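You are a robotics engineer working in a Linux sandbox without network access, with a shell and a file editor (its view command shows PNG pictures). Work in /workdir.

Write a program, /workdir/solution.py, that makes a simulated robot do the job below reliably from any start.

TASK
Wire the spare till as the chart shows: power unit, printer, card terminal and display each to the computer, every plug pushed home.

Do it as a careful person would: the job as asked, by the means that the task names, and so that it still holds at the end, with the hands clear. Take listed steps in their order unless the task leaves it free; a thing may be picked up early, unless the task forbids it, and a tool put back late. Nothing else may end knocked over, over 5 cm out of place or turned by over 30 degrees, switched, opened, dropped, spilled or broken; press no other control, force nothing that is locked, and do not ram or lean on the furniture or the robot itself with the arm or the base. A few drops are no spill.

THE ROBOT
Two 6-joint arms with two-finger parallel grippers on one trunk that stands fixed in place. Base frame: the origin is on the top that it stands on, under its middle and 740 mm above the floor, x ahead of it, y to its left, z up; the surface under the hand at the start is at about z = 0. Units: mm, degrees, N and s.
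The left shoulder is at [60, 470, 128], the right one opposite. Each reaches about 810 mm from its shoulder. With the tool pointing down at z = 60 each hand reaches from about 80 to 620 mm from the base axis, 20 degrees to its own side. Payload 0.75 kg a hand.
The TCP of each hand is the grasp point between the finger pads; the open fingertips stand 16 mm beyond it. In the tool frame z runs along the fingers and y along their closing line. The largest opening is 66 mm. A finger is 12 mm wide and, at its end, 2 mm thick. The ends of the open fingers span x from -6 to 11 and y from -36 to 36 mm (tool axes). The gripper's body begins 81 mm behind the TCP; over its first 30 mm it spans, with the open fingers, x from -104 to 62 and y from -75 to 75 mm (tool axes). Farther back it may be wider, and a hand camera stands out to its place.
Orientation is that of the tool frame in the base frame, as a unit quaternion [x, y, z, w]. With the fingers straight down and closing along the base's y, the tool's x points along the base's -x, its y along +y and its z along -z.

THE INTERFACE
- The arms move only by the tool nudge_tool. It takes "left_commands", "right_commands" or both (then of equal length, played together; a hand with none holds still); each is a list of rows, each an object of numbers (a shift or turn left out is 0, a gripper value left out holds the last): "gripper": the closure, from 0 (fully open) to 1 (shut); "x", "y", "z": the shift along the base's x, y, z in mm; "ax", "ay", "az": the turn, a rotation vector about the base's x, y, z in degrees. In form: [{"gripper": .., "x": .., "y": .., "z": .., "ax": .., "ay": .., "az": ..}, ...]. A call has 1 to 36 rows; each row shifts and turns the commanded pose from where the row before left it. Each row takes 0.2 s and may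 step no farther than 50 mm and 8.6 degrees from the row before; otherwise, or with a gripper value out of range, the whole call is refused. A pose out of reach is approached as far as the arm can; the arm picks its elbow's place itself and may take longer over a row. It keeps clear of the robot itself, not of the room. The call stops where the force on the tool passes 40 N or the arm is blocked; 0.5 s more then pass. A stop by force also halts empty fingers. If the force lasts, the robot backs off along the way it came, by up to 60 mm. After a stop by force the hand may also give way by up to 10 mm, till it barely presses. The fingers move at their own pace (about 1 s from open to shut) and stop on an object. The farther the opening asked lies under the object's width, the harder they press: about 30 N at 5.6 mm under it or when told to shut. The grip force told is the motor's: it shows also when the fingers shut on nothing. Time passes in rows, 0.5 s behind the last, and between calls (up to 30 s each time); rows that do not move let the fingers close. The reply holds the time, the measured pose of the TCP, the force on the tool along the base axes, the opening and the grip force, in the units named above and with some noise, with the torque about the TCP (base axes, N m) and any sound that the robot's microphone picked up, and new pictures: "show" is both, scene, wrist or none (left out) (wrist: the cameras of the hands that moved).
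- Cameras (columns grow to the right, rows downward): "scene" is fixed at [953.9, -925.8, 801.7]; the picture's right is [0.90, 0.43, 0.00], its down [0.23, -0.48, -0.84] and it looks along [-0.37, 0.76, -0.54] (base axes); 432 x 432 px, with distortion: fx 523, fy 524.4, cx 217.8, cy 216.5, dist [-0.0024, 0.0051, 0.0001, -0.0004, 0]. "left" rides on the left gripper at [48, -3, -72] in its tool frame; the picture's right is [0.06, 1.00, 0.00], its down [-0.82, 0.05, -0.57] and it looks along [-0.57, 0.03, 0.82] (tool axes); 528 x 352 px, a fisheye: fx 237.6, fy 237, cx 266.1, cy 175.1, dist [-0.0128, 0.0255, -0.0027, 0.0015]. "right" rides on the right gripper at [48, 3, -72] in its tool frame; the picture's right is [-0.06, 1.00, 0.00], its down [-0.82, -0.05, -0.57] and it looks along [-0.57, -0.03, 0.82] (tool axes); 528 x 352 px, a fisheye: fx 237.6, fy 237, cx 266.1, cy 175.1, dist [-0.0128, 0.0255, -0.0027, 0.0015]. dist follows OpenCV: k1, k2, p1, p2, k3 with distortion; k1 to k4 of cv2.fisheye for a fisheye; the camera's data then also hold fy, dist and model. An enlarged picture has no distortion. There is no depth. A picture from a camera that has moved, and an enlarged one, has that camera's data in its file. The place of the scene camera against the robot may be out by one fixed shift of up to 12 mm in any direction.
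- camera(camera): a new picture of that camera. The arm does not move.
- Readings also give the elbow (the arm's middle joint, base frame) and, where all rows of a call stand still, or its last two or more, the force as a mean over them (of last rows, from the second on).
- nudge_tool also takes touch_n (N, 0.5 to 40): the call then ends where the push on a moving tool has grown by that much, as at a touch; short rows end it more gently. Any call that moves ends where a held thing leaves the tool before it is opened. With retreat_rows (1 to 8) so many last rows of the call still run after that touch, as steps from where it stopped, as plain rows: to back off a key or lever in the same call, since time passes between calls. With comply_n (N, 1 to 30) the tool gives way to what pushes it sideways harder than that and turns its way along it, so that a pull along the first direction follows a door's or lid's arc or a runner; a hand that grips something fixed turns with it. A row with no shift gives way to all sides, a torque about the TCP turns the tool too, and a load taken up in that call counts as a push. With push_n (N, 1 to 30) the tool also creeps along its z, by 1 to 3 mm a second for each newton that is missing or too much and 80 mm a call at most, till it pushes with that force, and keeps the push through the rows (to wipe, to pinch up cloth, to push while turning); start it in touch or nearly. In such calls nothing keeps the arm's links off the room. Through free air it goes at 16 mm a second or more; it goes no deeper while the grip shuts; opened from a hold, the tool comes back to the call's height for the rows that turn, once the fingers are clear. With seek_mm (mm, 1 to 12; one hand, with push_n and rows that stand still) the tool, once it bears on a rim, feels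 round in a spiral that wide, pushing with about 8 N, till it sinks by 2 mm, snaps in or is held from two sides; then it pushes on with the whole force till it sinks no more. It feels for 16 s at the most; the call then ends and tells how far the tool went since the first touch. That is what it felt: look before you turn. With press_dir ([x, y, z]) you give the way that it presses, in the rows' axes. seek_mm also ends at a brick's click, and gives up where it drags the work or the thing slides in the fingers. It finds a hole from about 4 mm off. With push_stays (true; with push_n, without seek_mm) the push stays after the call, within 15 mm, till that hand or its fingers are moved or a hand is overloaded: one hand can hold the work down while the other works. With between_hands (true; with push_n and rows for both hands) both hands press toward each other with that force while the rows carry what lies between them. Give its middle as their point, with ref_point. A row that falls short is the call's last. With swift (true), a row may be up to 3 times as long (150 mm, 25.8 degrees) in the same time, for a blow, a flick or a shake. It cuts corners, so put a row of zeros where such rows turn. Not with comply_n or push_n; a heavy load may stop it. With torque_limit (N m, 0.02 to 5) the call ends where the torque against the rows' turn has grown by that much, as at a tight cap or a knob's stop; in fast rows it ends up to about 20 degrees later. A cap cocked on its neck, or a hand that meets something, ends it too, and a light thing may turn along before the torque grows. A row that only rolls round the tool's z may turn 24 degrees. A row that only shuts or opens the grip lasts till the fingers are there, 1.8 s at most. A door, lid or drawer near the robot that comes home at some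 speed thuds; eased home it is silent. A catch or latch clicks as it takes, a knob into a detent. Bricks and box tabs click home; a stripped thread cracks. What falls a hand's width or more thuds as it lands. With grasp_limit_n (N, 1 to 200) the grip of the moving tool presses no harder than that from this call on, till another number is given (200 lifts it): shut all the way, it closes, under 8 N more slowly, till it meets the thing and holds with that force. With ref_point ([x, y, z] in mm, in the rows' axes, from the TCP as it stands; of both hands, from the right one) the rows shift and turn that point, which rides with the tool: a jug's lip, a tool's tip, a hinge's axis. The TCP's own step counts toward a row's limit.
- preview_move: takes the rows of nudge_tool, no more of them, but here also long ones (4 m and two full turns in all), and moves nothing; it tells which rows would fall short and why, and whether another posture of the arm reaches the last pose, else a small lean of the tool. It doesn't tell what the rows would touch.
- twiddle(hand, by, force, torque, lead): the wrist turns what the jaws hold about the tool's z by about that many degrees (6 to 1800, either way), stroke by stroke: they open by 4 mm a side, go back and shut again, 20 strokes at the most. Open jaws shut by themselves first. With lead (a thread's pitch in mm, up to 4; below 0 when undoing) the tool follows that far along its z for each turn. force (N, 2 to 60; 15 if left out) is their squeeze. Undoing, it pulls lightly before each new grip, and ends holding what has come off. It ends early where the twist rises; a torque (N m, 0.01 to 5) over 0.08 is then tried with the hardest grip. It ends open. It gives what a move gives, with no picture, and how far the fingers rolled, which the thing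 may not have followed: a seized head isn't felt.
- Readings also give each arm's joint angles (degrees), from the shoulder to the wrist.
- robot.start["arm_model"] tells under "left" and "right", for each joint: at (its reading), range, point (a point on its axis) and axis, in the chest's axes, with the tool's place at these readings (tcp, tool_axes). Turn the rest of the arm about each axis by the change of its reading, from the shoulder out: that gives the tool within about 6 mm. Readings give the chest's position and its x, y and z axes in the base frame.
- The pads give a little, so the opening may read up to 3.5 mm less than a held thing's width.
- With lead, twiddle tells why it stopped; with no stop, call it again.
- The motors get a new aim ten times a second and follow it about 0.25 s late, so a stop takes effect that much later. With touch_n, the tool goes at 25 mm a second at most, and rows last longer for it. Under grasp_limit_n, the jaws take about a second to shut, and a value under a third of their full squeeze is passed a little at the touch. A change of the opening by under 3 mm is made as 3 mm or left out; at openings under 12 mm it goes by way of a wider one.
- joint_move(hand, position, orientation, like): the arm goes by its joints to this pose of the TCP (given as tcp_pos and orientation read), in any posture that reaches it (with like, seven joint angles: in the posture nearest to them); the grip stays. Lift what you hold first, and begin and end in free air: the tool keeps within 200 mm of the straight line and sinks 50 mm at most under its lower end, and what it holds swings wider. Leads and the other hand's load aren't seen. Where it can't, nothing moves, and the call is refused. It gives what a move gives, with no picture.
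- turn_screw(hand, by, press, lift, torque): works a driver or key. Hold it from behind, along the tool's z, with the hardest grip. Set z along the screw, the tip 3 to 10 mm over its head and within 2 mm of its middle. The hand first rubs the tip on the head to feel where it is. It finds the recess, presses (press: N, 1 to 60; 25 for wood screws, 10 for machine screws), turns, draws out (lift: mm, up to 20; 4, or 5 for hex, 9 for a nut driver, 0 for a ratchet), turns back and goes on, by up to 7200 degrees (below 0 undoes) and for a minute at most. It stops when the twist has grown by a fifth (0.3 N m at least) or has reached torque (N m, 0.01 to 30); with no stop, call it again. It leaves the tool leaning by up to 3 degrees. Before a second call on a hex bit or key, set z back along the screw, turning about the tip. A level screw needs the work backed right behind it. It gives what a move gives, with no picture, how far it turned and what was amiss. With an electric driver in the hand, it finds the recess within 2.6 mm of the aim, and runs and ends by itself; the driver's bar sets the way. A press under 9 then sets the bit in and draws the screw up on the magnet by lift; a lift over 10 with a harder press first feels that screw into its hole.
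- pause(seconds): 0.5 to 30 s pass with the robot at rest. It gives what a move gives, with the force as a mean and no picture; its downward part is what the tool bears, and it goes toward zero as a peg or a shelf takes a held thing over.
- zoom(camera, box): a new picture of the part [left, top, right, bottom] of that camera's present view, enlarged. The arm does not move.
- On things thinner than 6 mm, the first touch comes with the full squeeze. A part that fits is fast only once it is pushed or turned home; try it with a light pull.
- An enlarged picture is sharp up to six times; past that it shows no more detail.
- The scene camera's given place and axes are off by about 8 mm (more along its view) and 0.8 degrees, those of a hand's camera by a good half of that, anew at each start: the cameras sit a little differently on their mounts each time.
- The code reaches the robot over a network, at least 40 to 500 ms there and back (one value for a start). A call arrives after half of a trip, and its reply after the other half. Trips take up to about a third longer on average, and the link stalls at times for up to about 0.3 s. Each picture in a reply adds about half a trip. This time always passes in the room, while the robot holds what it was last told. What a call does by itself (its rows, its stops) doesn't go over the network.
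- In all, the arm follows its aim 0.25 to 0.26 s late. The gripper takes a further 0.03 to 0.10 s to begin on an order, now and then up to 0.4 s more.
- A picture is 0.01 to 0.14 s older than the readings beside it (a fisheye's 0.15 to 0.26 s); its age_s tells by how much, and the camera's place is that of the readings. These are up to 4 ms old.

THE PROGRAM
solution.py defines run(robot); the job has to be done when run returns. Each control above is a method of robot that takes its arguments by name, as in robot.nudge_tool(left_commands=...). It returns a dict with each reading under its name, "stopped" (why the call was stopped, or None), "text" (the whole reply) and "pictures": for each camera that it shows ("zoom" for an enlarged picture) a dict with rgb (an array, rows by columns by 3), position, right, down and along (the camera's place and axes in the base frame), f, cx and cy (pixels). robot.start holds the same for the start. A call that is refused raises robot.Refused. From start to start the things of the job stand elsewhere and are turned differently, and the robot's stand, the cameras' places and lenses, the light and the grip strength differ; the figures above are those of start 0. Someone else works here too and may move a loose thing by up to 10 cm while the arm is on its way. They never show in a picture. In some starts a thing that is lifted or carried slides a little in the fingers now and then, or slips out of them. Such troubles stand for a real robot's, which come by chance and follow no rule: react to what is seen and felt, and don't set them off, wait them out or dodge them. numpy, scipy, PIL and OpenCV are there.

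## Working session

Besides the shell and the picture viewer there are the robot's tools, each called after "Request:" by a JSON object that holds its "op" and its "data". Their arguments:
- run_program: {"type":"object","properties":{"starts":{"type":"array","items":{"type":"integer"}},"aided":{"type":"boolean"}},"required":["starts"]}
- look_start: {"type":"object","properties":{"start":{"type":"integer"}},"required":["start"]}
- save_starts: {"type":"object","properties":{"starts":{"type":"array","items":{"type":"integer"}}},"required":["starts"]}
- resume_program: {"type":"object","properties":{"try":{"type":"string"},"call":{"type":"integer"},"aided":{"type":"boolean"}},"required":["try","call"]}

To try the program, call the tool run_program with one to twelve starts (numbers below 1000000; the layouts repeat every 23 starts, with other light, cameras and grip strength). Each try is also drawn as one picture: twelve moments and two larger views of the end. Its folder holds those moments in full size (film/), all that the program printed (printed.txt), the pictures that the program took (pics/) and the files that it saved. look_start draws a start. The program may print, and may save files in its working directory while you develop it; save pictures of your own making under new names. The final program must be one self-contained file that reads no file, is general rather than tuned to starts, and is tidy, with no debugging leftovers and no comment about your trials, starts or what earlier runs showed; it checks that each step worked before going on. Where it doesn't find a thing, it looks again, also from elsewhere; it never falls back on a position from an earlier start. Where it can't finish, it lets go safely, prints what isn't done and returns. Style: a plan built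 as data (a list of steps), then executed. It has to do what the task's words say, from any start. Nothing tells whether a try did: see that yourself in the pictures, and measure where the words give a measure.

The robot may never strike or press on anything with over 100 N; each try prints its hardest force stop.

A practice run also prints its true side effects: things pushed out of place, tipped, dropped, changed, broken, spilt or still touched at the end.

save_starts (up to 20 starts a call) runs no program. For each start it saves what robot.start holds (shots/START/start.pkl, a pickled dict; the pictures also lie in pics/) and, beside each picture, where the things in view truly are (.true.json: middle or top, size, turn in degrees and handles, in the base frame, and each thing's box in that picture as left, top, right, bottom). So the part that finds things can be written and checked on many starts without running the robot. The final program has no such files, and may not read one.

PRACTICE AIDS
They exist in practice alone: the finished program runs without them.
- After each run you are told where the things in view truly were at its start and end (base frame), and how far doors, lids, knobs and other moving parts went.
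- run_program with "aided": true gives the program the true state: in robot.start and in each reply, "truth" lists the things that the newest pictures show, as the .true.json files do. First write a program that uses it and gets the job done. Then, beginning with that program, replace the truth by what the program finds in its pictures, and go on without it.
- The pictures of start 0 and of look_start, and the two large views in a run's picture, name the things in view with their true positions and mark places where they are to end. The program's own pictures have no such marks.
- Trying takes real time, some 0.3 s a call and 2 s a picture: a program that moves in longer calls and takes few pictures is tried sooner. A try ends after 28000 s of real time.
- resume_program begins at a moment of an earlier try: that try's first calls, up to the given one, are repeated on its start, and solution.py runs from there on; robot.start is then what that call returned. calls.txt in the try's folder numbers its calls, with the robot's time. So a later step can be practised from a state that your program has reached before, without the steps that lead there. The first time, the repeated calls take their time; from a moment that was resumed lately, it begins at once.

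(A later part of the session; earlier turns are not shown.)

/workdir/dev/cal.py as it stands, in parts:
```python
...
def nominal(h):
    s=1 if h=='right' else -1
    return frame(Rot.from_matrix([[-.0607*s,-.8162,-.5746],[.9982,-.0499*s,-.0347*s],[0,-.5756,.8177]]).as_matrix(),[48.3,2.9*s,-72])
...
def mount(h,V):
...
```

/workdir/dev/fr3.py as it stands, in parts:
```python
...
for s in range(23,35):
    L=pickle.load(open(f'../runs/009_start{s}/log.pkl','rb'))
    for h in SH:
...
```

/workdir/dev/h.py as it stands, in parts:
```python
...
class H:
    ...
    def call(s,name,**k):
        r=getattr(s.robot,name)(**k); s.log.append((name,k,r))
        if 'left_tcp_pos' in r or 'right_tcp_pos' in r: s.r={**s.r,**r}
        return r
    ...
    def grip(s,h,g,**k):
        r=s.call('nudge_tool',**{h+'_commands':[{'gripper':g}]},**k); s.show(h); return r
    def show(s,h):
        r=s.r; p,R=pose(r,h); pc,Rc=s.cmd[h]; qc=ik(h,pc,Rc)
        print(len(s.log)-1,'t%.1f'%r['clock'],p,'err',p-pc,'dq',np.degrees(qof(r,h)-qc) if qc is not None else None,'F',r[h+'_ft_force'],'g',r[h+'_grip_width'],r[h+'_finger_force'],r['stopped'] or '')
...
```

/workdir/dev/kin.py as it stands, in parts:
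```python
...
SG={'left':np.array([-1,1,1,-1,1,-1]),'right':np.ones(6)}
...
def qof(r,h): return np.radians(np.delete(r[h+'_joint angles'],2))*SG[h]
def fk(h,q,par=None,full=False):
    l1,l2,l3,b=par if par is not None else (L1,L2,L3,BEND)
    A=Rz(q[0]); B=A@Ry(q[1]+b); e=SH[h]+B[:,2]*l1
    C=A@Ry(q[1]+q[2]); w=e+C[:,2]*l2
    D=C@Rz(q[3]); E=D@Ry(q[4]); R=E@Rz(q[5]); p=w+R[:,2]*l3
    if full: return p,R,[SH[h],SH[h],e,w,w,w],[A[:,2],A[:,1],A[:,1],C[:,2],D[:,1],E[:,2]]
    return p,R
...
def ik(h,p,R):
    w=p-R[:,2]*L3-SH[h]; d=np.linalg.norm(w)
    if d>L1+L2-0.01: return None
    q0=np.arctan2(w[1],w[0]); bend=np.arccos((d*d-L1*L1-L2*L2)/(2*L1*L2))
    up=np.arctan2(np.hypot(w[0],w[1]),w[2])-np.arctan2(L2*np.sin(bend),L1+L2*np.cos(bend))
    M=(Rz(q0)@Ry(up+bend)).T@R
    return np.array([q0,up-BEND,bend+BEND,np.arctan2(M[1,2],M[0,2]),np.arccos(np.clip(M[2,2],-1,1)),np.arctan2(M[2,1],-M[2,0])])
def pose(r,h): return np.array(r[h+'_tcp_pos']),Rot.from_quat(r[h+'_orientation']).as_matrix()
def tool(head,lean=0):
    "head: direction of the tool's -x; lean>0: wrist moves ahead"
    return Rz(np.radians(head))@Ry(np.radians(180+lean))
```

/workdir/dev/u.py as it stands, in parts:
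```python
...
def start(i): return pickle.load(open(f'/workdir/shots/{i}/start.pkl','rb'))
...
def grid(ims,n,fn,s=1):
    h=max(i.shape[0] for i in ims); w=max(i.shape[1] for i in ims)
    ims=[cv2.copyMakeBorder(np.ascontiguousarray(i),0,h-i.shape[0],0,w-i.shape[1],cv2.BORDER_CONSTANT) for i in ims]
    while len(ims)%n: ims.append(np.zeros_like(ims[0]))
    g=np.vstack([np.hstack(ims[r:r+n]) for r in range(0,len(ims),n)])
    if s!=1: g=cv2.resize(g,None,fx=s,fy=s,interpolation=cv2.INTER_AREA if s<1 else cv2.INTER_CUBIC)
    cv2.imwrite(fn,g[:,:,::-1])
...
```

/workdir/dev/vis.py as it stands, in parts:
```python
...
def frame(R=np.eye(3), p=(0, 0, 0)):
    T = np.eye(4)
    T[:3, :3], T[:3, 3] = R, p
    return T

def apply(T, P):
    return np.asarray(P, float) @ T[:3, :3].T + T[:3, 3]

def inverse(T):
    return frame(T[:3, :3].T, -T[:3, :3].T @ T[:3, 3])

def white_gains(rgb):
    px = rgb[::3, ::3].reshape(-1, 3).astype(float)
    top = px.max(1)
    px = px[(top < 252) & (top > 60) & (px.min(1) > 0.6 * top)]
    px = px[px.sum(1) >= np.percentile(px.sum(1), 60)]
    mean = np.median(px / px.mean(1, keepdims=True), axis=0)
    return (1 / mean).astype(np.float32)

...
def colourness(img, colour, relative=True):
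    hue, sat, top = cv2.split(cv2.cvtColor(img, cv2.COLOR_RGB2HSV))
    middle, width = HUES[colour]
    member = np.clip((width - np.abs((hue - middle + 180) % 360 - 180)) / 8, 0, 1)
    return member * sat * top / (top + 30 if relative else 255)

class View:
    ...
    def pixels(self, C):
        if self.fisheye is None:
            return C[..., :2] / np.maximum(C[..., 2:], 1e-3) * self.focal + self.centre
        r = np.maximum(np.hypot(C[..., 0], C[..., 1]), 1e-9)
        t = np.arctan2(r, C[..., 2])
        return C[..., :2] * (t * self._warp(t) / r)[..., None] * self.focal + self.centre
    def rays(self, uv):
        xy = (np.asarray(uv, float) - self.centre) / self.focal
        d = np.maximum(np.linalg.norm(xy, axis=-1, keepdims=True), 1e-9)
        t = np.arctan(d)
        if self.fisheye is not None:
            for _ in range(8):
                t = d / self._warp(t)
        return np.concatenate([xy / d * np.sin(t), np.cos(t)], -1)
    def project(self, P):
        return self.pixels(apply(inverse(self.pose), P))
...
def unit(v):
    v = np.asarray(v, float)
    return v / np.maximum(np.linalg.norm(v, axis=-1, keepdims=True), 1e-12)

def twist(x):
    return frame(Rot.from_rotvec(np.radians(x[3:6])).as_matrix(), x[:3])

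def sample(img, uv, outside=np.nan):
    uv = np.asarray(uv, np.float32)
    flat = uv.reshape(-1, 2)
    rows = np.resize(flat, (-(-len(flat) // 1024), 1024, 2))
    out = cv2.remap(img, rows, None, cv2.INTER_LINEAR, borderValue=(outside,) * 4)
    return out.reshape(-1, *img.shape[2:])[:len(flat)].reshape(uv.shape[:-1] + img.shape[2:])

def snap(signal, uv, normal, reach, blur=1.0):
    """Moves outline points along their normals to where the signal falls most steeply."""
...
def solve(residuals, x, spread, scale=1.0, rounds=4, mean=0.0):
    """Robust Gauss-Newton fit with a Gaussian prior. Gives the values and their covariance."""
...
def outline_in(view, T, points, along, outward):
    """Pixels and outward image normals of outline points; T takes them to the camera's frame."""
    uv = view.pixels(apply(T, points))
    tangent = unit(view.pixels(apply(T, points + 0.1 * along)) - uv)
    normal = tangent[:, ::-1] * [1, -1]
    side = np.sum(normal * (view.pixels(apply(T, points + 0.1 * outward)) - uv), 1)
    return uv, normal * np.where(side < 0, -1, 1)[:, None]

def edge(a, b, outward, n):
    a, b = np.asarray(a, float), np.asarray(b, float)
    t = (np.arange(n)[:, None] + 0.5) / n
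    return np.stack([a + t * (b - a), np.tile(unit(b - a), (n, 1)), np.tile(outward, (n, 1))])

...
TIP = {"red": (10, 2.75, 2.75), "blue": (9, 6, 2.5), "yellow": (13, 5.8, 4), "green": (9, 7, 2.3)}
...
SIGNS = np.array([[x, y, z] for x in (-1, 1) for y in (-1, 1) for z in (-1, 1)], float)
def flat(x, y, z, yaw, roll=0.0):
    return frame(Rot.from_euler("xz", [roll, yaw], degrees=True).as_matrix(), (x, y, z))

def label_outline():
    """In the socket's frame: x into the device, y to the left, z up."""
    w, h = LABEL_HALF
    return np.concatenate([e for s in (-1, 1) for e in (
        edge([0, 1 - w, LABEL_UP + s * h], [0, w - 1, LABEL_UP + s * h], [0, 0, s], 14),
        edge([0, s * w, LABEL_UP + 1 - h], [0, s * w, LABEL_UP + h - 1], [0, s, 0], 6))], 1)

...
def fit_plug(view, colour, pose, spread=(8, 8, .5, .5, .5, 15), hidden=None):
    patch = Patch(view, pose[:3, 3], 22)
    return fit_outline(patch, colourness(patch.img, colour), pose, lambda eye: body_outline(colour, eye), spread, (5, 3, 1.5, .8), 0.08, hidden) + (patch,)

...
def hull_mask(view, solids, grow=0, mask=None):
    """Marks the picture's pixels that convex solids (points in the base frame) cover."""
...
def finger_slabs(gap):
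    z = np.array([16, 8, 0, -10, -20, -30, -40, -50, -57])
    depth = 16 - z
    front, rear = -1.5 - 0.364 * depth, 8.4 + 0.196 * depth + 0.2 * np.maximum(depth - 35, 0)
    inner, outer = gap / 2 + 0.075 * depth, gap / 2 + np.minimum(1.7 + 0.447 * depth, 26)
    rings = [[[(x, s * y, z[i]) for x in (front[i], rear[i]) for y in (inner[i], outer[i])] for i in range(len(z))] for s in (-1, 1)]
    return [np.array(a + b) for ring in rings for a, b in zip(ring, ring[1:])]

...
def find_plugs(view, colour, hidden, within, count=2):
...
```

```bash
cd /workdir/dev; sed -i 's/^LABEL_HALF, LABEL_UP, SOCKET_Z = .*/LABEL_HALF, LABEL_UP, SOCKET_Z = np.array([20.1, 6.3]), 19.7, 32.0/' vis.py
cat > proto.py <<'E'
from h import *
from vis import *
from cal import mount,nominal
LAG={1:np.radians([-.2,.2,-.3,-.4,-.3,-.4]),-1:np.radians([.2,1.8,.6,.4,.3,.4])}
def T_of(q,h): return frame(*fk(h,q)[::-1])
def readT(s,h): return frame(*pose(s.r,h)[::-1])
def readq(s,h):
    q=ik(h,*pose(s.r,h)); return q if q is not None and q[2]>.5 else qof(s.r,h)
def sync(s,h,q=None):
    q=readq(s,h)-(LAG[1]+LAG[-1])/2 if q is None else q
    p,R=fk(h,q); s.cmd[h]=(p,R)
    s.call('joint_move',hand=h,position=p.tolist(),orientation=Rot.from_matrix(R).as_quat().tolist(),like=np.insert(np.degrees(q)*SG[h],2,0).tolist()); s.show(h)
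def setup(s,h):
    s.G=white_gains(s.robot.start['pictures'][h]['rgb']); s.lag={k:v.copy() for k,v in LAG.items()}
def play(s,h,Q,still=1,**k):
    rows=[]
    for q in Q: rows+=s.rows(h,*fk(h,q),45,8)
    rows+=[{'x':0}]*still
    for a in range(0,len(rows),36): r=s.call('nudge_tool',**{h+'_commands':rows[a:a+36]},**k)
    s.log[-1][1]['qc']=Q[-1]
    return r
def drive(s,h,T,step=10,dead=.12,**k):
    q0=readq(s,h); q=ik(h,T[:3,3],T[:3,:3]); d=q-q0; c0=ik(h,*s.cmd[h])
    lag=np.where(np.abs(d)<np.radians(dead),q-c0,np.where(d>0,s.lag[1],s.lag[-1]))
    n=int(np.ceil(max(np.linalg.norm(T[:3,3]-readT(s,h)[:3,3])/step,np.degrees(np.abs(d).max())/7)))
    r=play(s,h,[q0+d*t-lag for t in np.linspace(0,1,n+1)],**k)
    q1=readq(s,h); e=q1-(q-lag)
    for sg in (1,-1):
        m=(q1-q0)*sg>np.radians(.3); s.lag[sg][m]+=.7*(e-s.lag[sg])[m]
    E=inverse(T)@readT(s,h)
    print(len(s.log)-1,'t%.1f'%r['clock'],'d',np.degrees(d),'e',np.degrees(e),'miss',readT(s,h)[:3,3]-T[:3,3],np.degrees(Rot.from_matrix(E[:3,:3]).as_rotvec()),r[h+'_ft_force'],r['stopped'] or '')
def look(s,h,box):
    v=View(s.call('zoom',camera=h,box=box)['pictures']['zoom'],s.G); v.pose=readT(s,h)@s.M; s.log[-1][1]['pose']=v.pose; return v
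def calmount(s,h):
    V=[]; s.M=nominal(h)
    for g in (0,.8,.45):
        s.grip(h,g); V.append((look(s,h,[146,20,386,260]),s.r[h+'_grip_width']))
    s.M=mount(h,V); print('mount',s.M)
def save(s): pickle.dump({k:getattr(s,k) for k in ('M','G','lag','cmd')},open('state.pkl','wb'))
def pe(T): return np.r_[T[:3,3],Rot.from_matrix(T[:3,:3]).as_euler('xyz',degrees=True)]
E
cat > ../solution.py <<'E'
import sys; sys.path.insert(0,'/workdir/dev')
from proto import *
@wrap
def run(s):
    h='right'; c='yellow'; setup(s,h); sync(s,h)
    P=flat(479,-238,6,75)
    G=frame(tool(0,0))@frame(p=[-3.5,0,-16]); G=frame(p=[-7,0,-4])@G
    up=lambda z:frame(p=[0,0,z])
    drive(s,h,up(150)@P@G,35); drive(s,h,up(40)@P@G,20)
    calmount(s,h)
    for z in (22,13):
        v=look(s,h,[146,20,386,260]); hid=hull_mask(v,[apply(readT(s,h),p) for p in finger_slabs(s.r[h+'_grip_width'])],3)
        F=find_plugs(v,c,hid,lambda Q:np.linalg.norm(Q-P[:3,3],axis=1)<30,1); P=F[0][0]
        P,sh,_=fit_plug(v,c,P,(8,8,8,3,3,8),hid); P,sh,_=fit_plug(v,c,P,(8,8,8,3,3,8),hid); print('plug',pe(P),sh)
        drive(s,h,up(z)@P@G,6); drive(s,h,up(z)@P@G,6)
    v=look(s,h,[146,20,386,260])
    drive(s,h,P@G,4); v=look(s,h,[146,20,386,260])
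    s.grip(h,1); v=look(s,h,[146,20,386,260])
    drive(s,h,up(40)@P@G,10)
    v=look(s,h,[146,20,386,260]); hid=hull_mask(v,[apply(readT(s,h),p) for p in finger_slabs(16)],3)
    Q,sh,_=fit_plug(v,c,readT(s,h)@inverse(G),(5,1,5,2,8,2),hid); print('held',pe(inverse(readT(s,h))@Q),pe(inverse(G)),sh)
    G=inverse(Q)@readT(s,h)
    S=flat(424,-124,32,180)
    drive(s,h,S@frame(p=[-27-30,0,10])@G,25); drive(s,h,S@frame(p=[-27-20,0,0])@G,6)
    look(s,h,[146,72,386,312]); s.call('camera',camera=h); s.call('camera',camera='scene')
    save(s)
E
```

```text
(no output)
```

Request:
{"op": "run_program", "data": {"starts": [19], "aided": true}}

```text
start 19: the program ran to its end; ended at 27 s after 27 calls; force stops 0; side effects: spare yellow lead b is still touched; spare chart is still touched; picture: runs/012_start19/film.png
truly, at the start (base frame, mm): red lead middle [504.0, 1.0, 3.0]; red plug middle [531.0, -128.0, 6.0], turned -179.0 degrees; red plug middle [483.0, -129.0, 6.0], turned -179.0 degrees; blue lead middle [626.0, -25.0, 3.0]; blue plug middle [644.0, -156.0, 6.0], turned 177.0 degrees; blue plug middle [596.0, -154.0, 6.0], turned 177.0 degrees; yellow lead middle [479.0, -373.0, 3.0]; yellow plug middle [525.0, -250.0, 6.0], turned -15.0 degrees; yellow plug middle [479.0, -238.0, 6.0], turned -15.0 degrees; green lead middle [602.0, -451.0, 3.0]; green plug middle [611.0, -319.0, 6.0], turned 7.0 degrees; green plug middle [563.0, -325.0, 6.0], turned 7.0 degrees; wiring chart middle [191.0, -36.0, 210.0], turned 95.0 degrees
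truly, at the end (base frame, mm): red lead middle [504.0, 1.0, 3.0]; red plug middle [531.0, -128.0, 6.0], turned -179.0 degrees; red plug middle [483.0, -129.0, 6.0], turned -179.0 degrees; blue lead middle [626.0, -25.0, 3.0]; blue plug middle [644.0, -156.0, 6.0], turned 177.0 degrees; blue plug middle [596.0, -154.0, 6.0], turned 177.0 degrees; yellow lead middle [507.0, -243.0, 7.0]; yellow plug middle [576.0, -184.0, 6.0], turned -11.0 degrees; yellow plug middle [472.0, -124.0, 29.0], turned 87.0 degrees; green lead middle [602.0, -451.0, 3.0]; green plug middle [611.0, -319.0, 6.0], turned 7.0 degrees; green plug middle [563.0, -325.0, 6.0], turned 7.0 degrees; wiring chart middle [191.0, -36.0, 210.0], turned 95.0 degrees
```

```bash
cd /workdir/dev; cut -c1-230 ../runs/012_start19/printed.txt; cat > pics.py <<'E'
import sys,glob; from u import *
d=sorted(glob.glob('/workdir/runs/%s*'%sys.argv[1]))[-1]; L=pickle.load(open(d+'/log.pkl','rb')); ims=[]
for i,(n,k,r) in enumerate(L):
  if i:
    for c,p in r['pictures'].items():
        im=p['rgb'].copy(); cv2.putText(im,'%d'%i,(5,25),0,.8,(255,0,255),2); ims.append(im)
if len(sys.argv)>4: ims=eval('ims[%s]'%sys.argv[4])
grid(ims,int(sys.argv[2]),'/workdir/v/a.png',float(sys.argv[3]))
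E
python pics.py 012 3 .9
```

```text
1 t0.8 [ 296.5 -294.9  354.7] err [ 3.16  2.27 -5.82] dq [-0.05  1.05  0.05  0.03  0.12 -0.  ] F [1.7, 0.8, -0.7] g 66.0 0.0 
2 t4.2 d [ -7.86  31.07  -5.31   0.03 -26.5  -82.62] e [0.08 0.57 0.11 0.03 0.42 0.23] miss [ 1.91 -0.12 -0.5 ] [-0.    0.   -0.05] [-1.9, -1.1, 0.9] 
3 t6.4 d [  0.12   4.12  14.67   0.   -18.79   0.17] e [-0.25  0.34 -0.19  0.03  0.39 -0.5 ] miss [-0.19 -0.62  0.4 ] [-0.    0.   -0.05] [1.1, 0.7, 2.5] 
4 t7.2 [ 477.5 -242.1   57.5] err [-0.1  -2.23 -2.83] dq [-0.27  0.43 -0.15  0.03  0.46 -0.57] F [1.1, 1.2, 2.7] g 66.0 0.1 
6 t8.7 [ 477.5 -242.1   57.5] err [-0.1  -2.23 -2.83] dq [-0.27  0.43 -0.15  0.03  0.46 -0.27] F [0.7, 2.1, 3.9] g 12.8 0.1 
8 t9.9 [ 477.5 -242.1   57.5] err [-0.1  -2.23 -2.83] dq [-0.27  0.43 -0.15  0.03  0.46 -0.27] F [1.3, 1.0, 2.7] g 36.7 0.0 
mount [[ -0.07  -0.82  -0.57  47.73]
 [  1.    -0.05  -0.04  -1.79]
 [  0.    -0.57   0.82 -70.52]
 [  0.     0.     0.     1.  ]]
plug [ 475.68 -239.71    8.14    2.27    1.26   77.05] 0.8333333333333334
11 t12.0 d [-0.21  2.27 -0.71  0.61  0.86 -2.66] e [ 0.1   0.17  0.86 -0.16 -0.41  0.37] miss [-2.61 -0.63 -1.1 ] [-0.36  0.02  0.19] [-4.5, -1.0, 0.7] 
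12 t13.2 d [ 0.01  0.21 -0.6  -0.24  0.11 -0.09] e [ 0.07  0.5   0.65  0.13 -0.06 -0.05] miss [-2.41 -2.73 -4.  ] [-0.52  0.78 -0.37] [-8.2, -3.5, -0.1] 
plug [ 475.9  -239.88    8.05    1.51    0.09   77.11] 0.8571428571428571
14 t14.8 d [-0.15 -0.44  1.78  0.68 -3.58 -0.14] e [ 0.06  2.03 -0.54 -0.01  0.77  0.11] miss [-0.03  0.24 -0.35] [-0.35  0.04  0.19] [9.2, 5.8, -1.8] 
15 t16.1 d [ 0.06 -0.23  0.32 -0.22 -0.38 -0.05] e [ 0.02  2.01 -0.62  0.06  0.85  0.05] miss [ 0.57 -1.16 -0.95] [-0.09  0.26  0.03] [7.8, 4.1, -1.4] 
17 t18.0 d [ 0.1   0.87  1.01  0.17 -2.11 -0.03] e [ 0.07  0.44 -0.17 -0.26  0.12  0.08] miss [ 0.67 -0.76 -1.45] [ 0.29 -0.03  0.02] [2.1, 1.6, 2.1] 
19 t19.4 [ 475.9 -244.1   18.1] err [-0.31 -0.36 -3.31] dq [ 0.09  0.37  0.01 -0.3  -0.05  0.05] F [1.2, 0.9, 2.8] g 14.7 32.9 
21 t21.5 d [ 0.05 -3.06 -3.41  0.11  6.83  0.08] e [-0.01  1.79  1.14 -0.19 -0.54  0.06] miss [-2.33 -2.66 -4.15] [-0.32  0.36  0.03] [0.3, 0.0, -4.3] 
held [  -5.2    -0.01   13.3  -179.87    3.09 -179.73] [ -3.5   0.   12.  180.    0.  180. ] 0.40476190476190477
23 t25.2 d [ 11.7   13.47 -23.71  -2.84   6.12 -90.77] e [-0.01  0.57  0.47  0.32 -0.04  0.69] miss [-1.37  2.12  0.74] [ 0.09 -0.23  0.5 ] [-8.8, -7.6, -0.7] 
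24 t26.9 d [ 0.5  -1.45  4.76 -0.27 -3.4   0.18] e [-0.2   2.37 -0.54  0.03  0.64  0.14] miss [ 0.73 -1.98 -3.96] [-0.6  -0.34  0.59] [10.6, 8.9, -0.6] 
                                                                                                                                                                                                                                      
```

View /workdir/v/a.png

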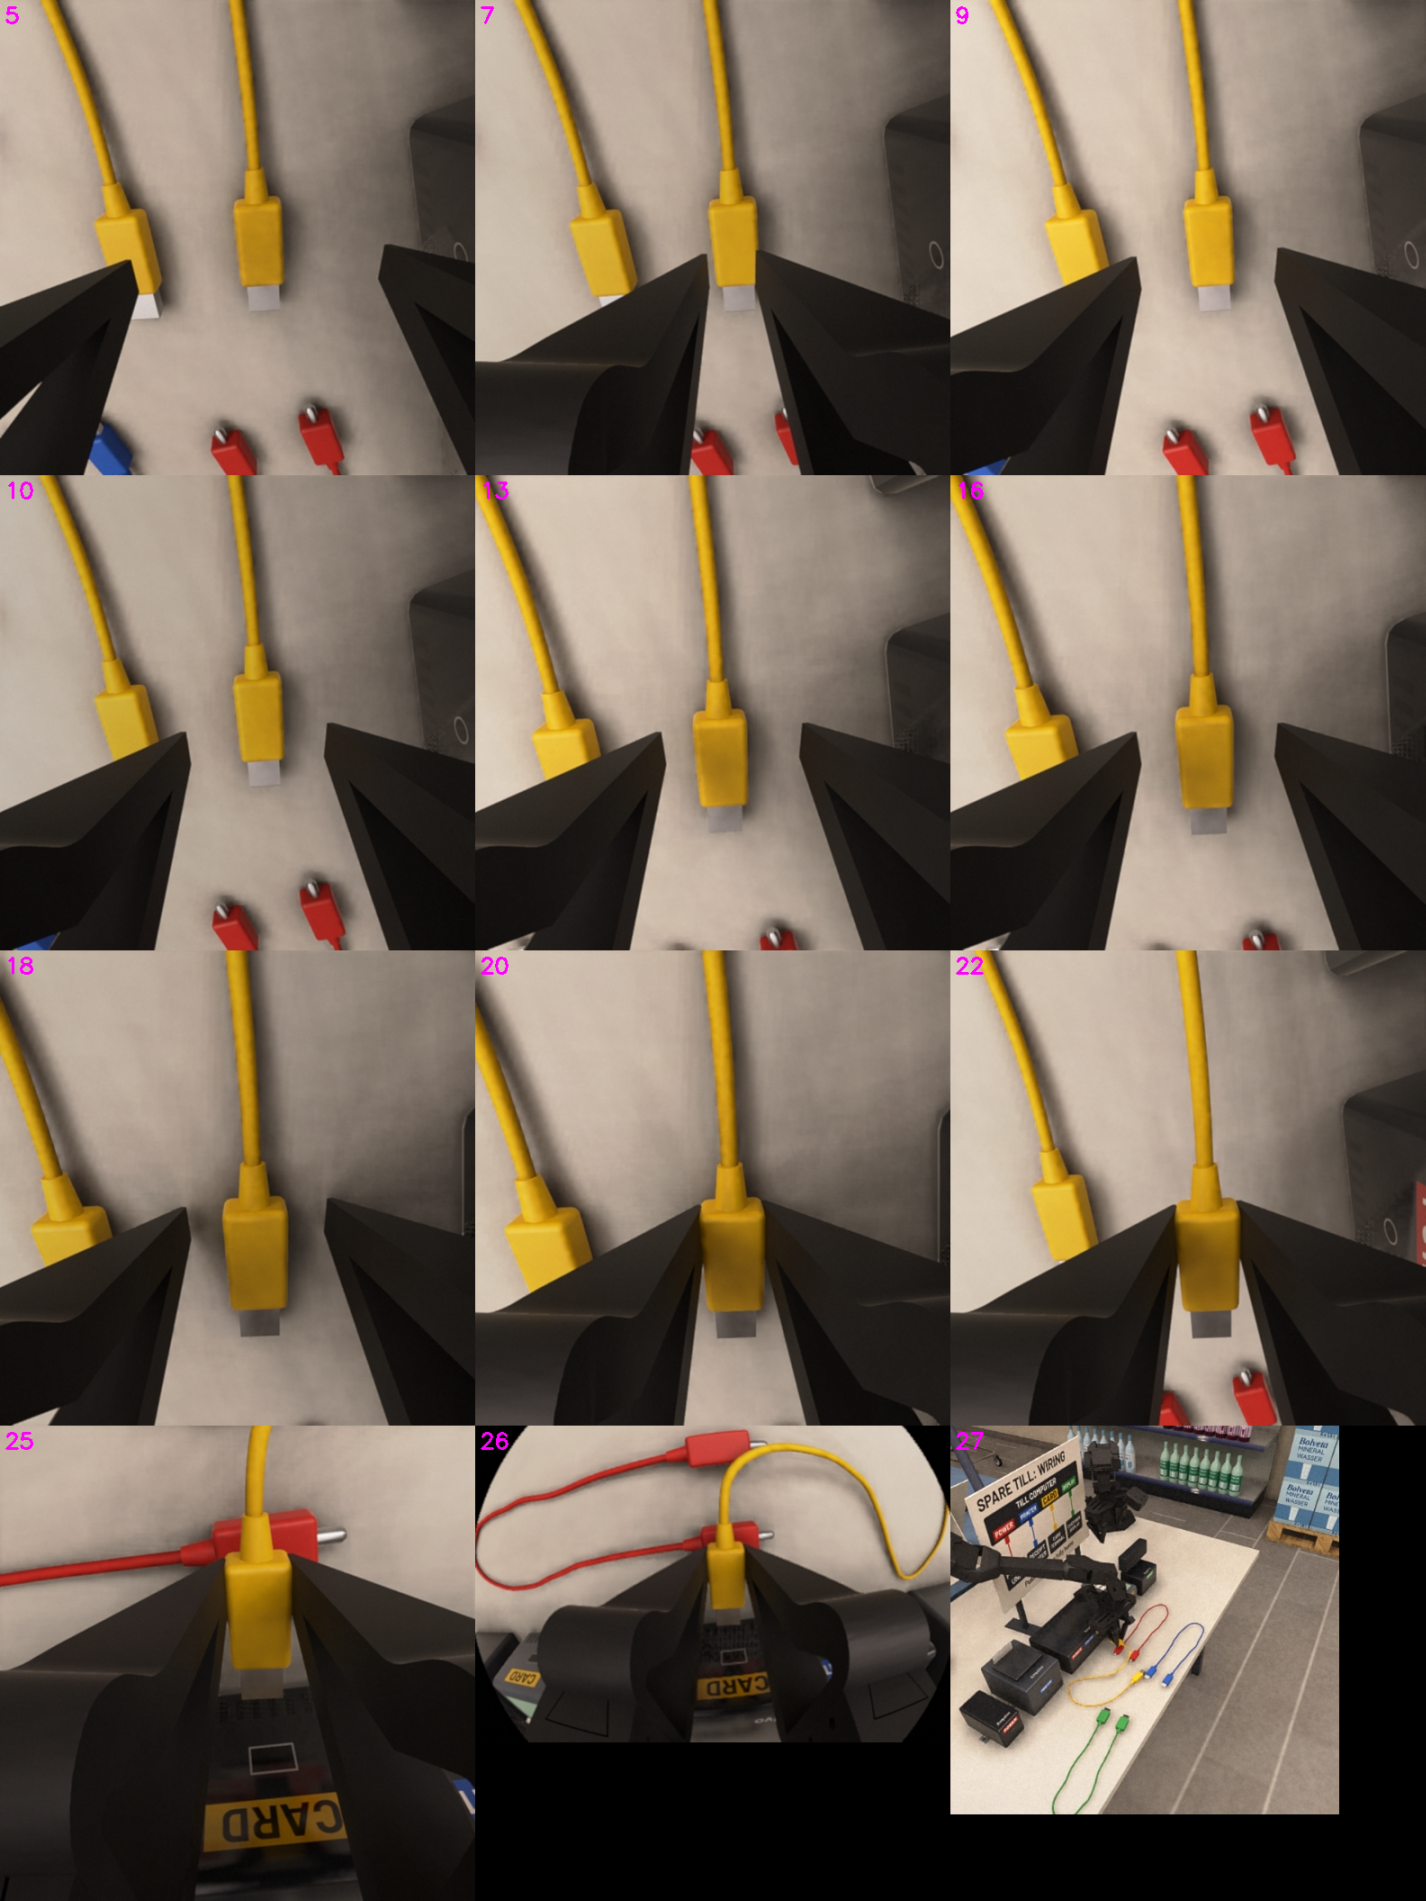

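```bash
cd /workdir/dev; cat >> vis.py <<'E'

RIM_HALF = {"red": (3.7, 3.7), "blue": (7.1, 3.15), "yellow": (6.95, 4.95), "green": (8.1, 3.15)}

def rim_outline(colour):
    w, h = RIM_HALF[colour]
    if colour == "red":
        a = np.arange(32) * np.pi / 16
        out = np.stack([0 * a, np.cos(a), np.sin(a)], 1)
        return np.stack([w * out, np.cross([1, 0, 0], out), out])
    return np.concatenate([e for s in (-1, 1) for e in (
        edge([0, 1 - w, s * h], [0, w - 1, s * h], [0, 0, s], 10),
        edge([0, s * w, 0.8 - h], [0, s * w, h - 0.8], [0, s, 0], 8))], 1)

def snap_ridge(signal, uv, normal, reach, width):
    lag = np.arange(-12, 13) * width / 4
    kernel = (1 - (lag / width) ** 2) * np.exp(-0.5 * (lag / width) ** 2)
    kernel = (kernel - kernel.mean()) / kernel.clip(0).sum()
    n = int(np.ceil(4 * reach / width)) + 1
    t = np.arange(-n - 12, n + 13) * width / 4
    profile = sample(signal, uv[:, None] + t[:, None] * normal[:, None])
    fall = np.nan_to_num(np.lib.stride_tricks.sliding_window_view(profile, 25, axis=1) @ kernel)
    t = t[12:-12]
    k = 1 + np.argmax((fall * (1 - 0.4 * (t / t[-1]) ** 2))[:, 1:-1], axis=1)
    a, b, c = (fall[np.arange(len(uv)), k + d] for d in (-1, 0, 1))
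    shift = t[k] + width / 4 * np.clip(0.5 * (c - a) / np.maximum(2 * b - a - c, 1e-9), -1, 1)
    return uv + shift[:, None] * normal, np.where((b >= a) & (b >= c), b, 0)

def fit_socket(view, colour, pose, hidden, search=14, spread=(8, 8, 8, 2, 2, 3)):
    light = np.log(view.img.min(2) + 25)
    tint = cv2.morphologyEx(colourness(view.img, colour), cv2.MORPH_CLOSE, np.ones((11, 11)))
    ridge = np.clip(cv2.GaussianBlur(light, (0, 0), 1.5) - cv2.GaussianBlur(cv2.morphologyEx(cv2.blur(light, (2, 2)), cv2.MORPH_OPEN, np.ones((7, 7))), (0, 0), 1.5), 0, 0.3) / 0.3
    ridge = np.where(hidden, 0.3, ridge * (tint < 0.2)).astype(np.float32)
    marked = np.where(hidden, 0.5, tint > 0.2).astype(np.float32)
    rim, label = rim_outline(colour), label_outline()
    sight = unit(view.pose[:3, 3] - pose[:3, 3])
    scale = view.focal[0] / np.linalg.norm(view.pose[:3, 3] - pose[:3, 3])
    steps = np.arange(-search * scale, search * scale + 1, 2)
    shifts = np.stack(np.meshgrid(steps, steps), -1).reshape(-1, 1, 2)
    best = None
    for nearer in (-search / 2, 0, search / 2):
        T = frame(p=nearer * sight) @ pose
        score = sum(weight * sample(image, view.project(apply(T, points)) + shifts, 0.3).mean(1) for weight, image, points in (
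            (1, ridge, rim[0]), (1, marked, label[0] - 1.5 * label[2]), (-1, marked, label[0] + 1.5 * label[2])))
        if best is None or score.max() > best[0]:
            ray = view.pose[:3, :3] @ view.rays(view.project(T[:3, 3]) + shifts[score.argmax(), 0])
            best = score.max(), view.pose[:3, 3] + ray * np.linalg.norm(T[:3, 3] - view.pose[:3, 3])
    x = np.r_[apply(inverse(pose), best[1]), 0, 0, 0]
    to_camera = inverse(view.pose) @ pose
    E = np.concatenate([rim, label], 1)
    n = rim.shape[1]
    for reach in (5, 3, 2):
        uv, normal = outline_in(view, to_camera @ twist(x), *E)
        found, strength = (np.concatenate(part) for part in zip(snap_ridge(light, uv[:n], normal[:n], reach, 1.5), snap(tint, uv[n:], normal[n:], 1.5 * reach, 1.0)))
        good = (strength > 0.08) & (sample(hidden, found, 1) == 0)
        weight = np.where(np.arange(len(uv)) < n, 1, 0.5)[good]
        def residuals(x):
            return weight * np.sum((view.pixels(apply(to_camera @ twist(x), E[0][good])) - found[good]) * normal[good], 1)
        x, cov = solve(residuals, x, spread, 0.12 * reach, 2)
    r = np.abs(residuals(x))
    view.dbg = (found[good], np.sqrt(np.diag(cov)), np.median(r), best[0])
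    return pose @ twist(x), np.sum(r[weight == 1] < 0.8) / n
E
cat > t1.py <<'E'
from u import *; from proto import *
L=pickle.load(open('../runs/012_start19/log.pkl','rb')); st=pickle.load(open('../runs/012_start19/state.pkl','rb'))
def V(i):
    v=View(L[i][2]['pictures']['zoom'],st['G']); v.pose=L[i][1]['pose']; return v
def draw(v,sets,c,r,k=5,gain=1):
    x0,y0=(np.array(c)-r).astype(int); im=cv2.resize(cv2.convertScaleAbs(v.rgb[y0:y0+2*r,x0:x0+2*r],alpha=gain),None,fx=k,fy=k,interpolation=cv2.INTER_CUBIC)
    for P,col in sets:
        for p in P: cv2.circle(im,tuple(((p-[x0,y0]+.5)*k).astype(int)),1,col,-1)
    return im
G=frame(p=[-7,0,-4])@frame(tool(0,0))@frame(p=[-3.5,0,-16]); ims=[]
for i in (18,20,22,25):
    v=V(i); Th=v.pose@inverse(st['M']); Q,sh,pa=fit_plug(v,'yellow',Th@inverse(G),(5,3,5,2,8,2)); print(i,pe(inverse(Th)@Q),sh)
    l,w,hh=TIP['yellow']
    if i!=20: ims.append(draw(v,[(pa.edges[1],(255,0,255)),(v.project(apply(Q,pa.edges[0])),(0,255,255)),(v.project(apply(Q,[[14+l,s*w,hh] for s in np.linspace(-1,1,9)])),(255,0,0))],v.project(apply(Q,[5,0,0])),90,4))
hid=hull_mask(v,[apply(Th,p) for p in finger_slabs(15)]+[apply(Q,SIGNS*[27,8,6])],3)
import time;t=time.time()
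S,sh=fit_socket(v,'yellow',flat(424,-124,32,180),hid); print(pe(S),sh,v.dbg[1:],time.time()-t); print('plug in socket frame',pe(inverse(S)@Q))
ims.append(draw(v,[(v.dbg[0],(255,0,255)),(v.project(apply(S,np.r_[rim_outline('yellow')[0],label_outline()[0]])),(0,255,255))],v.project(apply(S,[0,0,10])),90,4,1.5))
grid(ims,2,'../v/a.png')
E
python t1.py
```

```text
18 [  -3.12   -0.42   10.76 -179.43   -3.99  179.66] 0.95
20 [  -3.18   -0.04   10.33 -179.92   -6.48  179.99] 0.775
22 [  -4.15    0.03   11.99  179.51   -8.12 -179.22] 0.6052631578947368
25 [  -3.94    0.03   11.19 -179.6    -2.98 -179.73] 0.75
[ 422.83 -127.93   37.06   -2.16   -0.2  -177.8 ] 0.8888888888888888 (array([0.25, 0.02, 0.2 , 0.38, 0.31, 0.65]), np.float64(0.24162193217280598), np.float32(1.4351199)) 0.031115293502807617
plug in socket frame [-50.02   0.34  -6.64   3.     6.04  -2.55]
```

View /workdir/v/a.png

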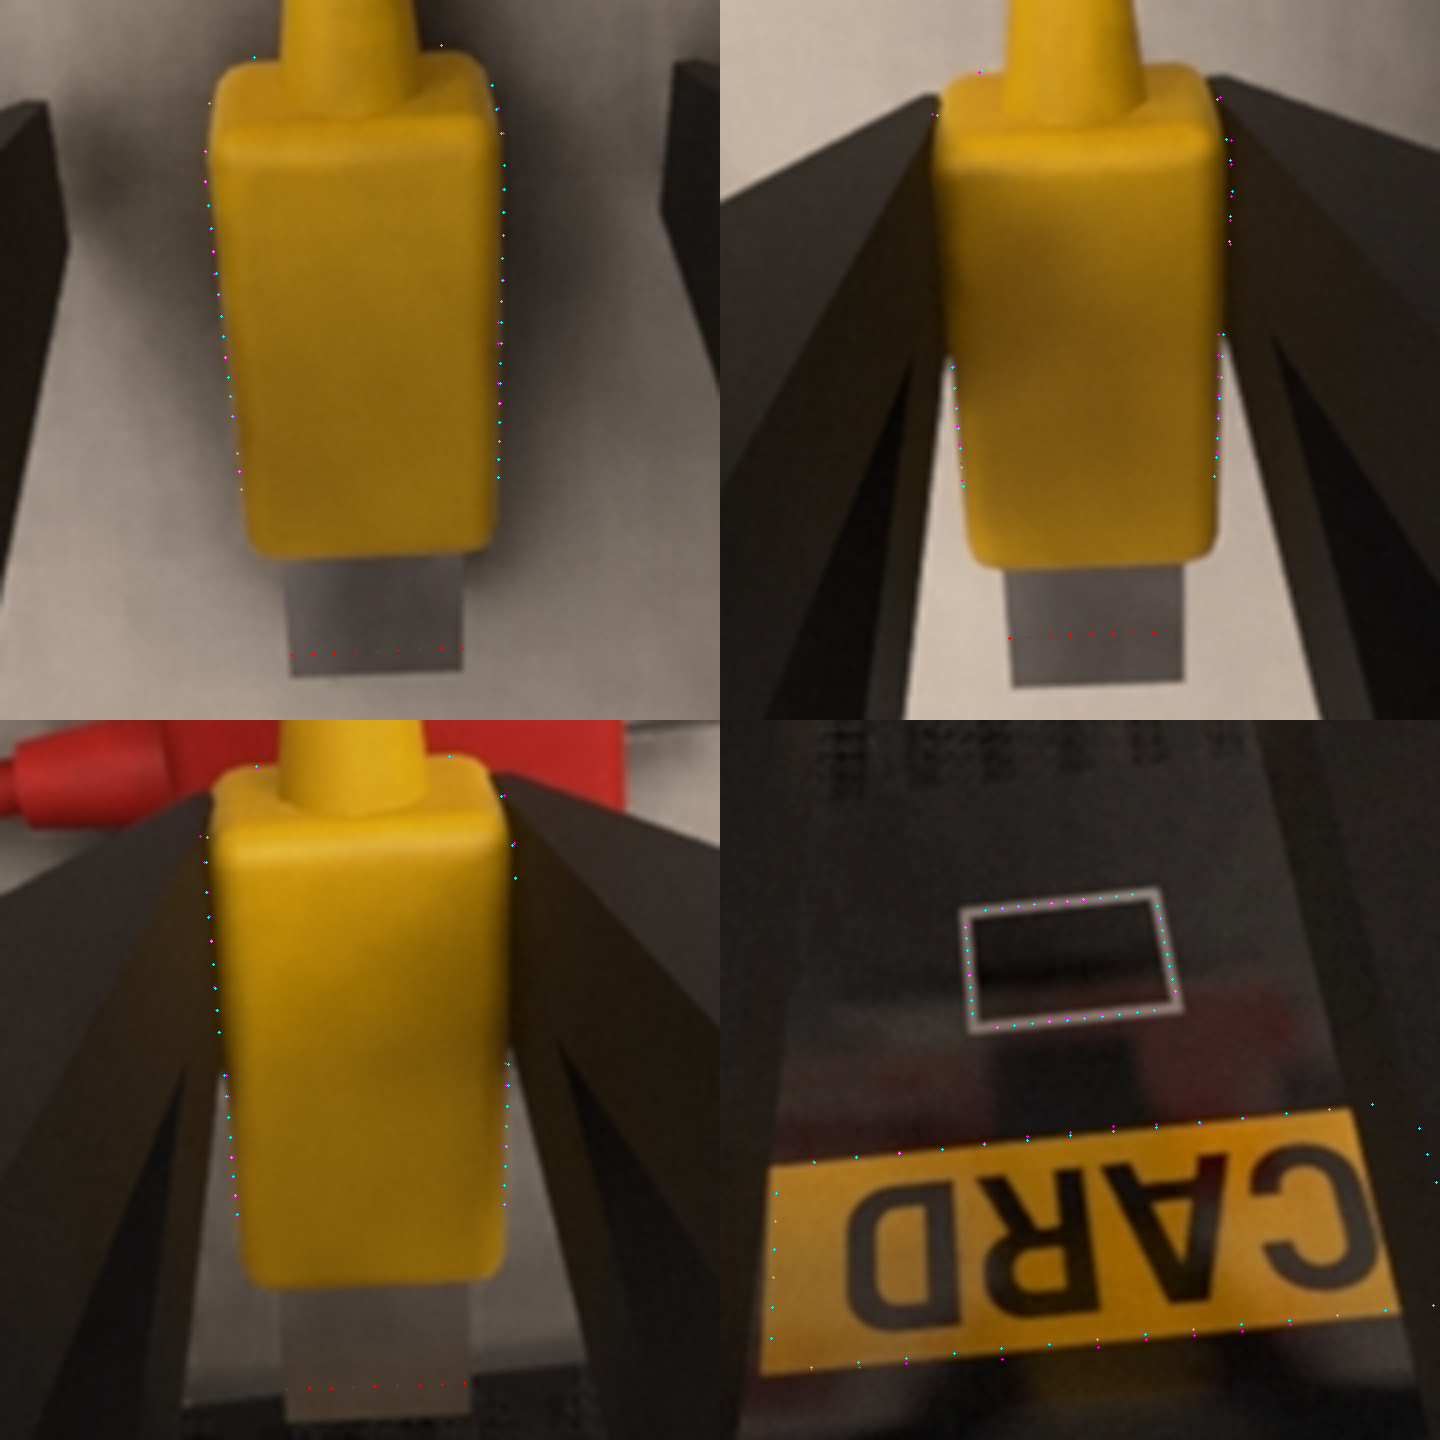

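```bash
cd /workdir/dev; cat > pd.py <<'E'
from u import *; from proto import *
import vis
DIM=dict(hx=14,hz=6,rr=2,r0=4.3,r1=3,rl=12,gy=10.5,ry=8,by=8,rL=10,rw=2.75,rc=.8,bL=9,bw=6,bh=2.25,yL=13,yw=5.85,yh=4,gL=9,gw=7,gh=2.25)
def ring(x,r): a=np.arange(24)*np.pi/12; return np.stack([x+0*a,r*np.cos(a),r*np.sin(a)],1)
def solids(c,D):
    k=c[0]; hx=D['hx']; half=np.array([hx,D.get(k+'y',8),D['hz']]); l=D[k+'L']
    tip=np.r_[ring(hx,D['rw']),ring(hx+l-D['rc'],D['rw']),ring(hx+l,D['rw']-D['rc'])] if k=='r' else SIGNS*[l/2,D[k+'w'],D[k+'h']]+[hx+l/2,0,0]
    return [(SIGNS*(half-D['rr']),D['rr']),(np.r_[ring(-hx,D['r0']),ring(-hx-D['rl'],D['r1'])],0),(tip,0),(np.r_[ring(-hx-D['rl'],2.),ring(-hx-D['rl']-12,2.5)],0)]
def outline(c,D,eye):
    axis=unit(-eye); side=unit(np.cross(axis,[.9,.4,.01])); B=np.array([side,np.cross(axis,side),axis]).T; dist=np.linalg.norm(eye)
    def fl(P): l=(P-eye)@B; return (dist*l[:,:2]/l[:,2:]).astype(np.float32)
    S=solids(c,D); H=[cv2.convexHull(fl(V),returnPoints=False)[:,0] for V,r in S]; out=[]
    for k,(V,r) in enumerate(S[:3]):
        I=H[k]; J=np.roll(I,-1); N=unit(np.cross(V[I]-eye,V[J]-eye)); N*=np.sign(np.sum(N*(V[I]-V.mean(0)),1))[:,None]
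        ln=np.linalg.norm(fl(V[I])-fl(V[J]),axis=1); cs=np.r_[0,np.cumsum(ln)]; cand=[]
        for s in np.arange(.4,cs[-1],.8):
            e=np.searchsorted(cs,s)-1; cand.append((I[e],J[e],(s-cs[e])/ln[e],N[e]))
        if r: cand+=[(I[e],I[e],0,unit(N[e]*t+N[e-1]*(1-t))) for e in range(len(I)) for t in (.25,.5,.75)]
        for i,j,t,n in cand:
            p=V[i]*(1-t)+V[j]*t+r*n; f=fl(p[None])[0]
            if all(m==k or (k==0 and m==2 and eye[0]<14) or cv2.pointPolygonTest(fl(S[m][0][H[m]]),(float(f[0]),float(f[1])),True)<-S[m][1]-(.35 if m==3 else .7) for m in range(4)): out.append((k,i,j,t,n))
    return out
def pts(c,D,O):
    S=solids(c,D); return np.array([S[k][0][i]*(1-t)+S[k][0][j]*t+S[k][1]*n for k,i,j,t,n in O])
def snapc(img,uv,normal,reach,blur=.8):
    step=.5; lag=np.arange(-4,5)*step; kern=-lag*np.exp(-.5*(lag/blur)**2); kern/=kern[:4].sum(); n=int(np.ceil(reach/step))+1; t=np.arange(-n-4,n+5)*step
    tan=normal[:,::-1]*[1,-1]; pr=sum(sample(img,(uv+k*tan)[:,None]+t[:,None]*normal[:,None]) for k in (-1,0,1))/3
    fall=np.linalg.norm(np.nan_to_num(np.lib.stride_tricks.sliding_window_view(pr,9,axis=1)@kern),axis=2); t=t[4:-4]
    k=1+np.argmax((fall*(1-.4*(t/t[-1])**2))[:,1:-1],axis=1); a,b,c=(fall[np.arange(len(uv)),k+d] for d in (-1,0,1))
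    return uv+(t[k]+step*np.clip(.5*(c-a)/np.maximum(2*b-a-c,1e-9),-1,1))[:,None]*normal,np.where((b>=a)&(b>=c),b,0)
if __name__=='__main__':
 obs=[]
 for run,items in (('011_start0',[(5,'red'),(9,'red'),(13,'blue'),(17,'red'),(38,'yellow'),(42,'yellow'),(46,'green'),(13,'green')]),('012_start19',[(9,'yellow'),(16,'yellow'),(18,'yellow')])):
    L=pickle.load(open(f'../runs/{run}/log.pkl','rb'))
    for i,c in items:
        h=L[i][1]['camera']; v=View(L[i][2]['pictures']['zoom'],white_gains(L[0][2]['pictures'][h]['rgb']))
        for P,sh,sc in find_plugs(v,c,np.zeros((528,528),np.uint8),lambda P:P[:,0]>0):
            for _ in range(3): P,sh,_=fit_plug(v,c,P,(20,20,20,5,5,8))
            if sh>.6: obs.append([v,c,P,i])
 D=dict(DIM); keys=list(D)
 for it,reach in enumerate((6,4,3,2,2)):
    E=[]
    for v,c,P,i in obs:
        T=inverse(v.pose)@P; eye=inverse(T)[:3,3]; O=outline(c,D,eye); X=pts(c,D,O); N=np.array([o[4] for o in O])
        uv,n=outline_in(v,T,X,np.cross(N,unit(X-eye)),N); f,w=snapc(v.img,uv,n,reach); g=w>20
        E.append(([o for o,k in zip(O,g) if k],f[g],n[g]))
    def res(x):
        Dx=dict(zip(keys,x)); return np.concatenate([((v.pixels(apply(inverse(v.pose)@P@twist(x[len(keys)+6*k:][:6]),pts(c,Dx,O)))-f)*n).sum(1) for k,((v,c,P,i),(O,f,n)) in enumerate(zip(obs,E))])
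    x0=np.r_[[D[k] for k in keys],np.zeros(6*len(obs))]
    x,cov=solve(res,x0,np.r_[np.ones(len(keys))*(.01 if it==0 else 1),[20,20,20,8,8,8]*len(obs)],.3,2,mean=np.r_[list(DIM.values()),np.zeros(6*len(obs))])
    print(np.median(np.abs(res(x)))); D=dict(zip(keys,x))
    for k,o in enumerate(obs): o[2]=o[2]@twist(x[len(keys)+6*k:][:6])
 print({k:'%.2f(%.2f)'%(D[k],np.sqrt(cov[i,i])) for i,k in enumerate(keys)})
 ims=[]
 for (v,c,P,i),(O,f,n) in zip(obs,E):
    print(i,c,pe(P)); uv=v.project(apply(P,pts(c,D,O))); m=(uv.min(0)+uv.max(0))/2; r=np.ptp(uv,axis=0).max()/2+10; k=240/r
    im=cv2.warpAffine(v.rgb,np.array([[k,0,240-k*m[0]],[0,k,240-k*m[1]]]),(480,480),flags=cv2.INTER_CUBIC)
    for p in uv: cv2.circle(im,tuple(((p-m)*k+240).round().astype(int)),1,(0,255,255),-1)
    ims.append(im)
 grid(ims,4,'../v/a.png')
E
time python pd.py
```

```text
0.1960555762592064
0.12290517137450502
0.10030890056792724
0.10013510244261274
0.09585676486910294
{'hx': '15.04(0.01)', 'hz': '6.19(0.02)', 'rr': '2.13(0.02)', 'r0': '4.16(0.01)', 'r1': '2.92(0.01)', 'rl': '10.10(0.03)', 'gy': '10.88(0.15)', 'ry': '7.97(0.01)', 'by': '8.00(0.03)', 'rL': '9.62(0.11)', 'rw': '2.70(0.01)', 'rc': '1.65(0.12)', 'bL': '7.91(0.69)', 'bw': '6.20(0.06)', 'bh': '1.31(0.57)', 'yL': '11.27(0.05)', 'yw': '5.91(0.01)', 'yh': '4.10(0.04)', 'gL': '7.55(0.45)', 'gw': '7.36(0.14)', 'gh': '2.47(0.26)'}
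5 red [501.42 165.51  13.28  -0.8    0.68 -84.94]
9 red [514.35 161.95  12.35  -2.84   2.11 -85.2 ]
9 red [466.48 157.88  13.6    2.33   1.35 -84.46]
13 blue [559.6  123.92   5.26  -1.9    0.7  -72.97]
17 red [514.52 164.91   5.57  -1.37   2.57 -86.18]
17 red [465.86 161.48   6.77   0.11   1.84 -85.18]
38 yellow [ 485.62 -119.91    1.12   -1.88    4.16  102.03]
42 yellow [ 488.79 -118.64   -0.12   -1.06    3.81  101.98]
42 yellow [ 536.06 -108.89    1.75   -1.96    3.32  101.61]
13 green [557.69  18.56   1.86   1.82  -0.93 104.48]
9 yellow [ 471.03 -235.27    7.6     2.38   -1.4    77.63]
9 yellow [ 516.83 -246.22    9.14   -3.59   -5.07   78.72]
16 yellow [ 471.71 -236.74    8.42    1.94   -2.34   77.4 ]
18 yellow [ 472.18 -237.82    8.62    1.97   -1.69   77.43]
real	0m9.946s
user	0m11.013s
sys	0m0.184s
```

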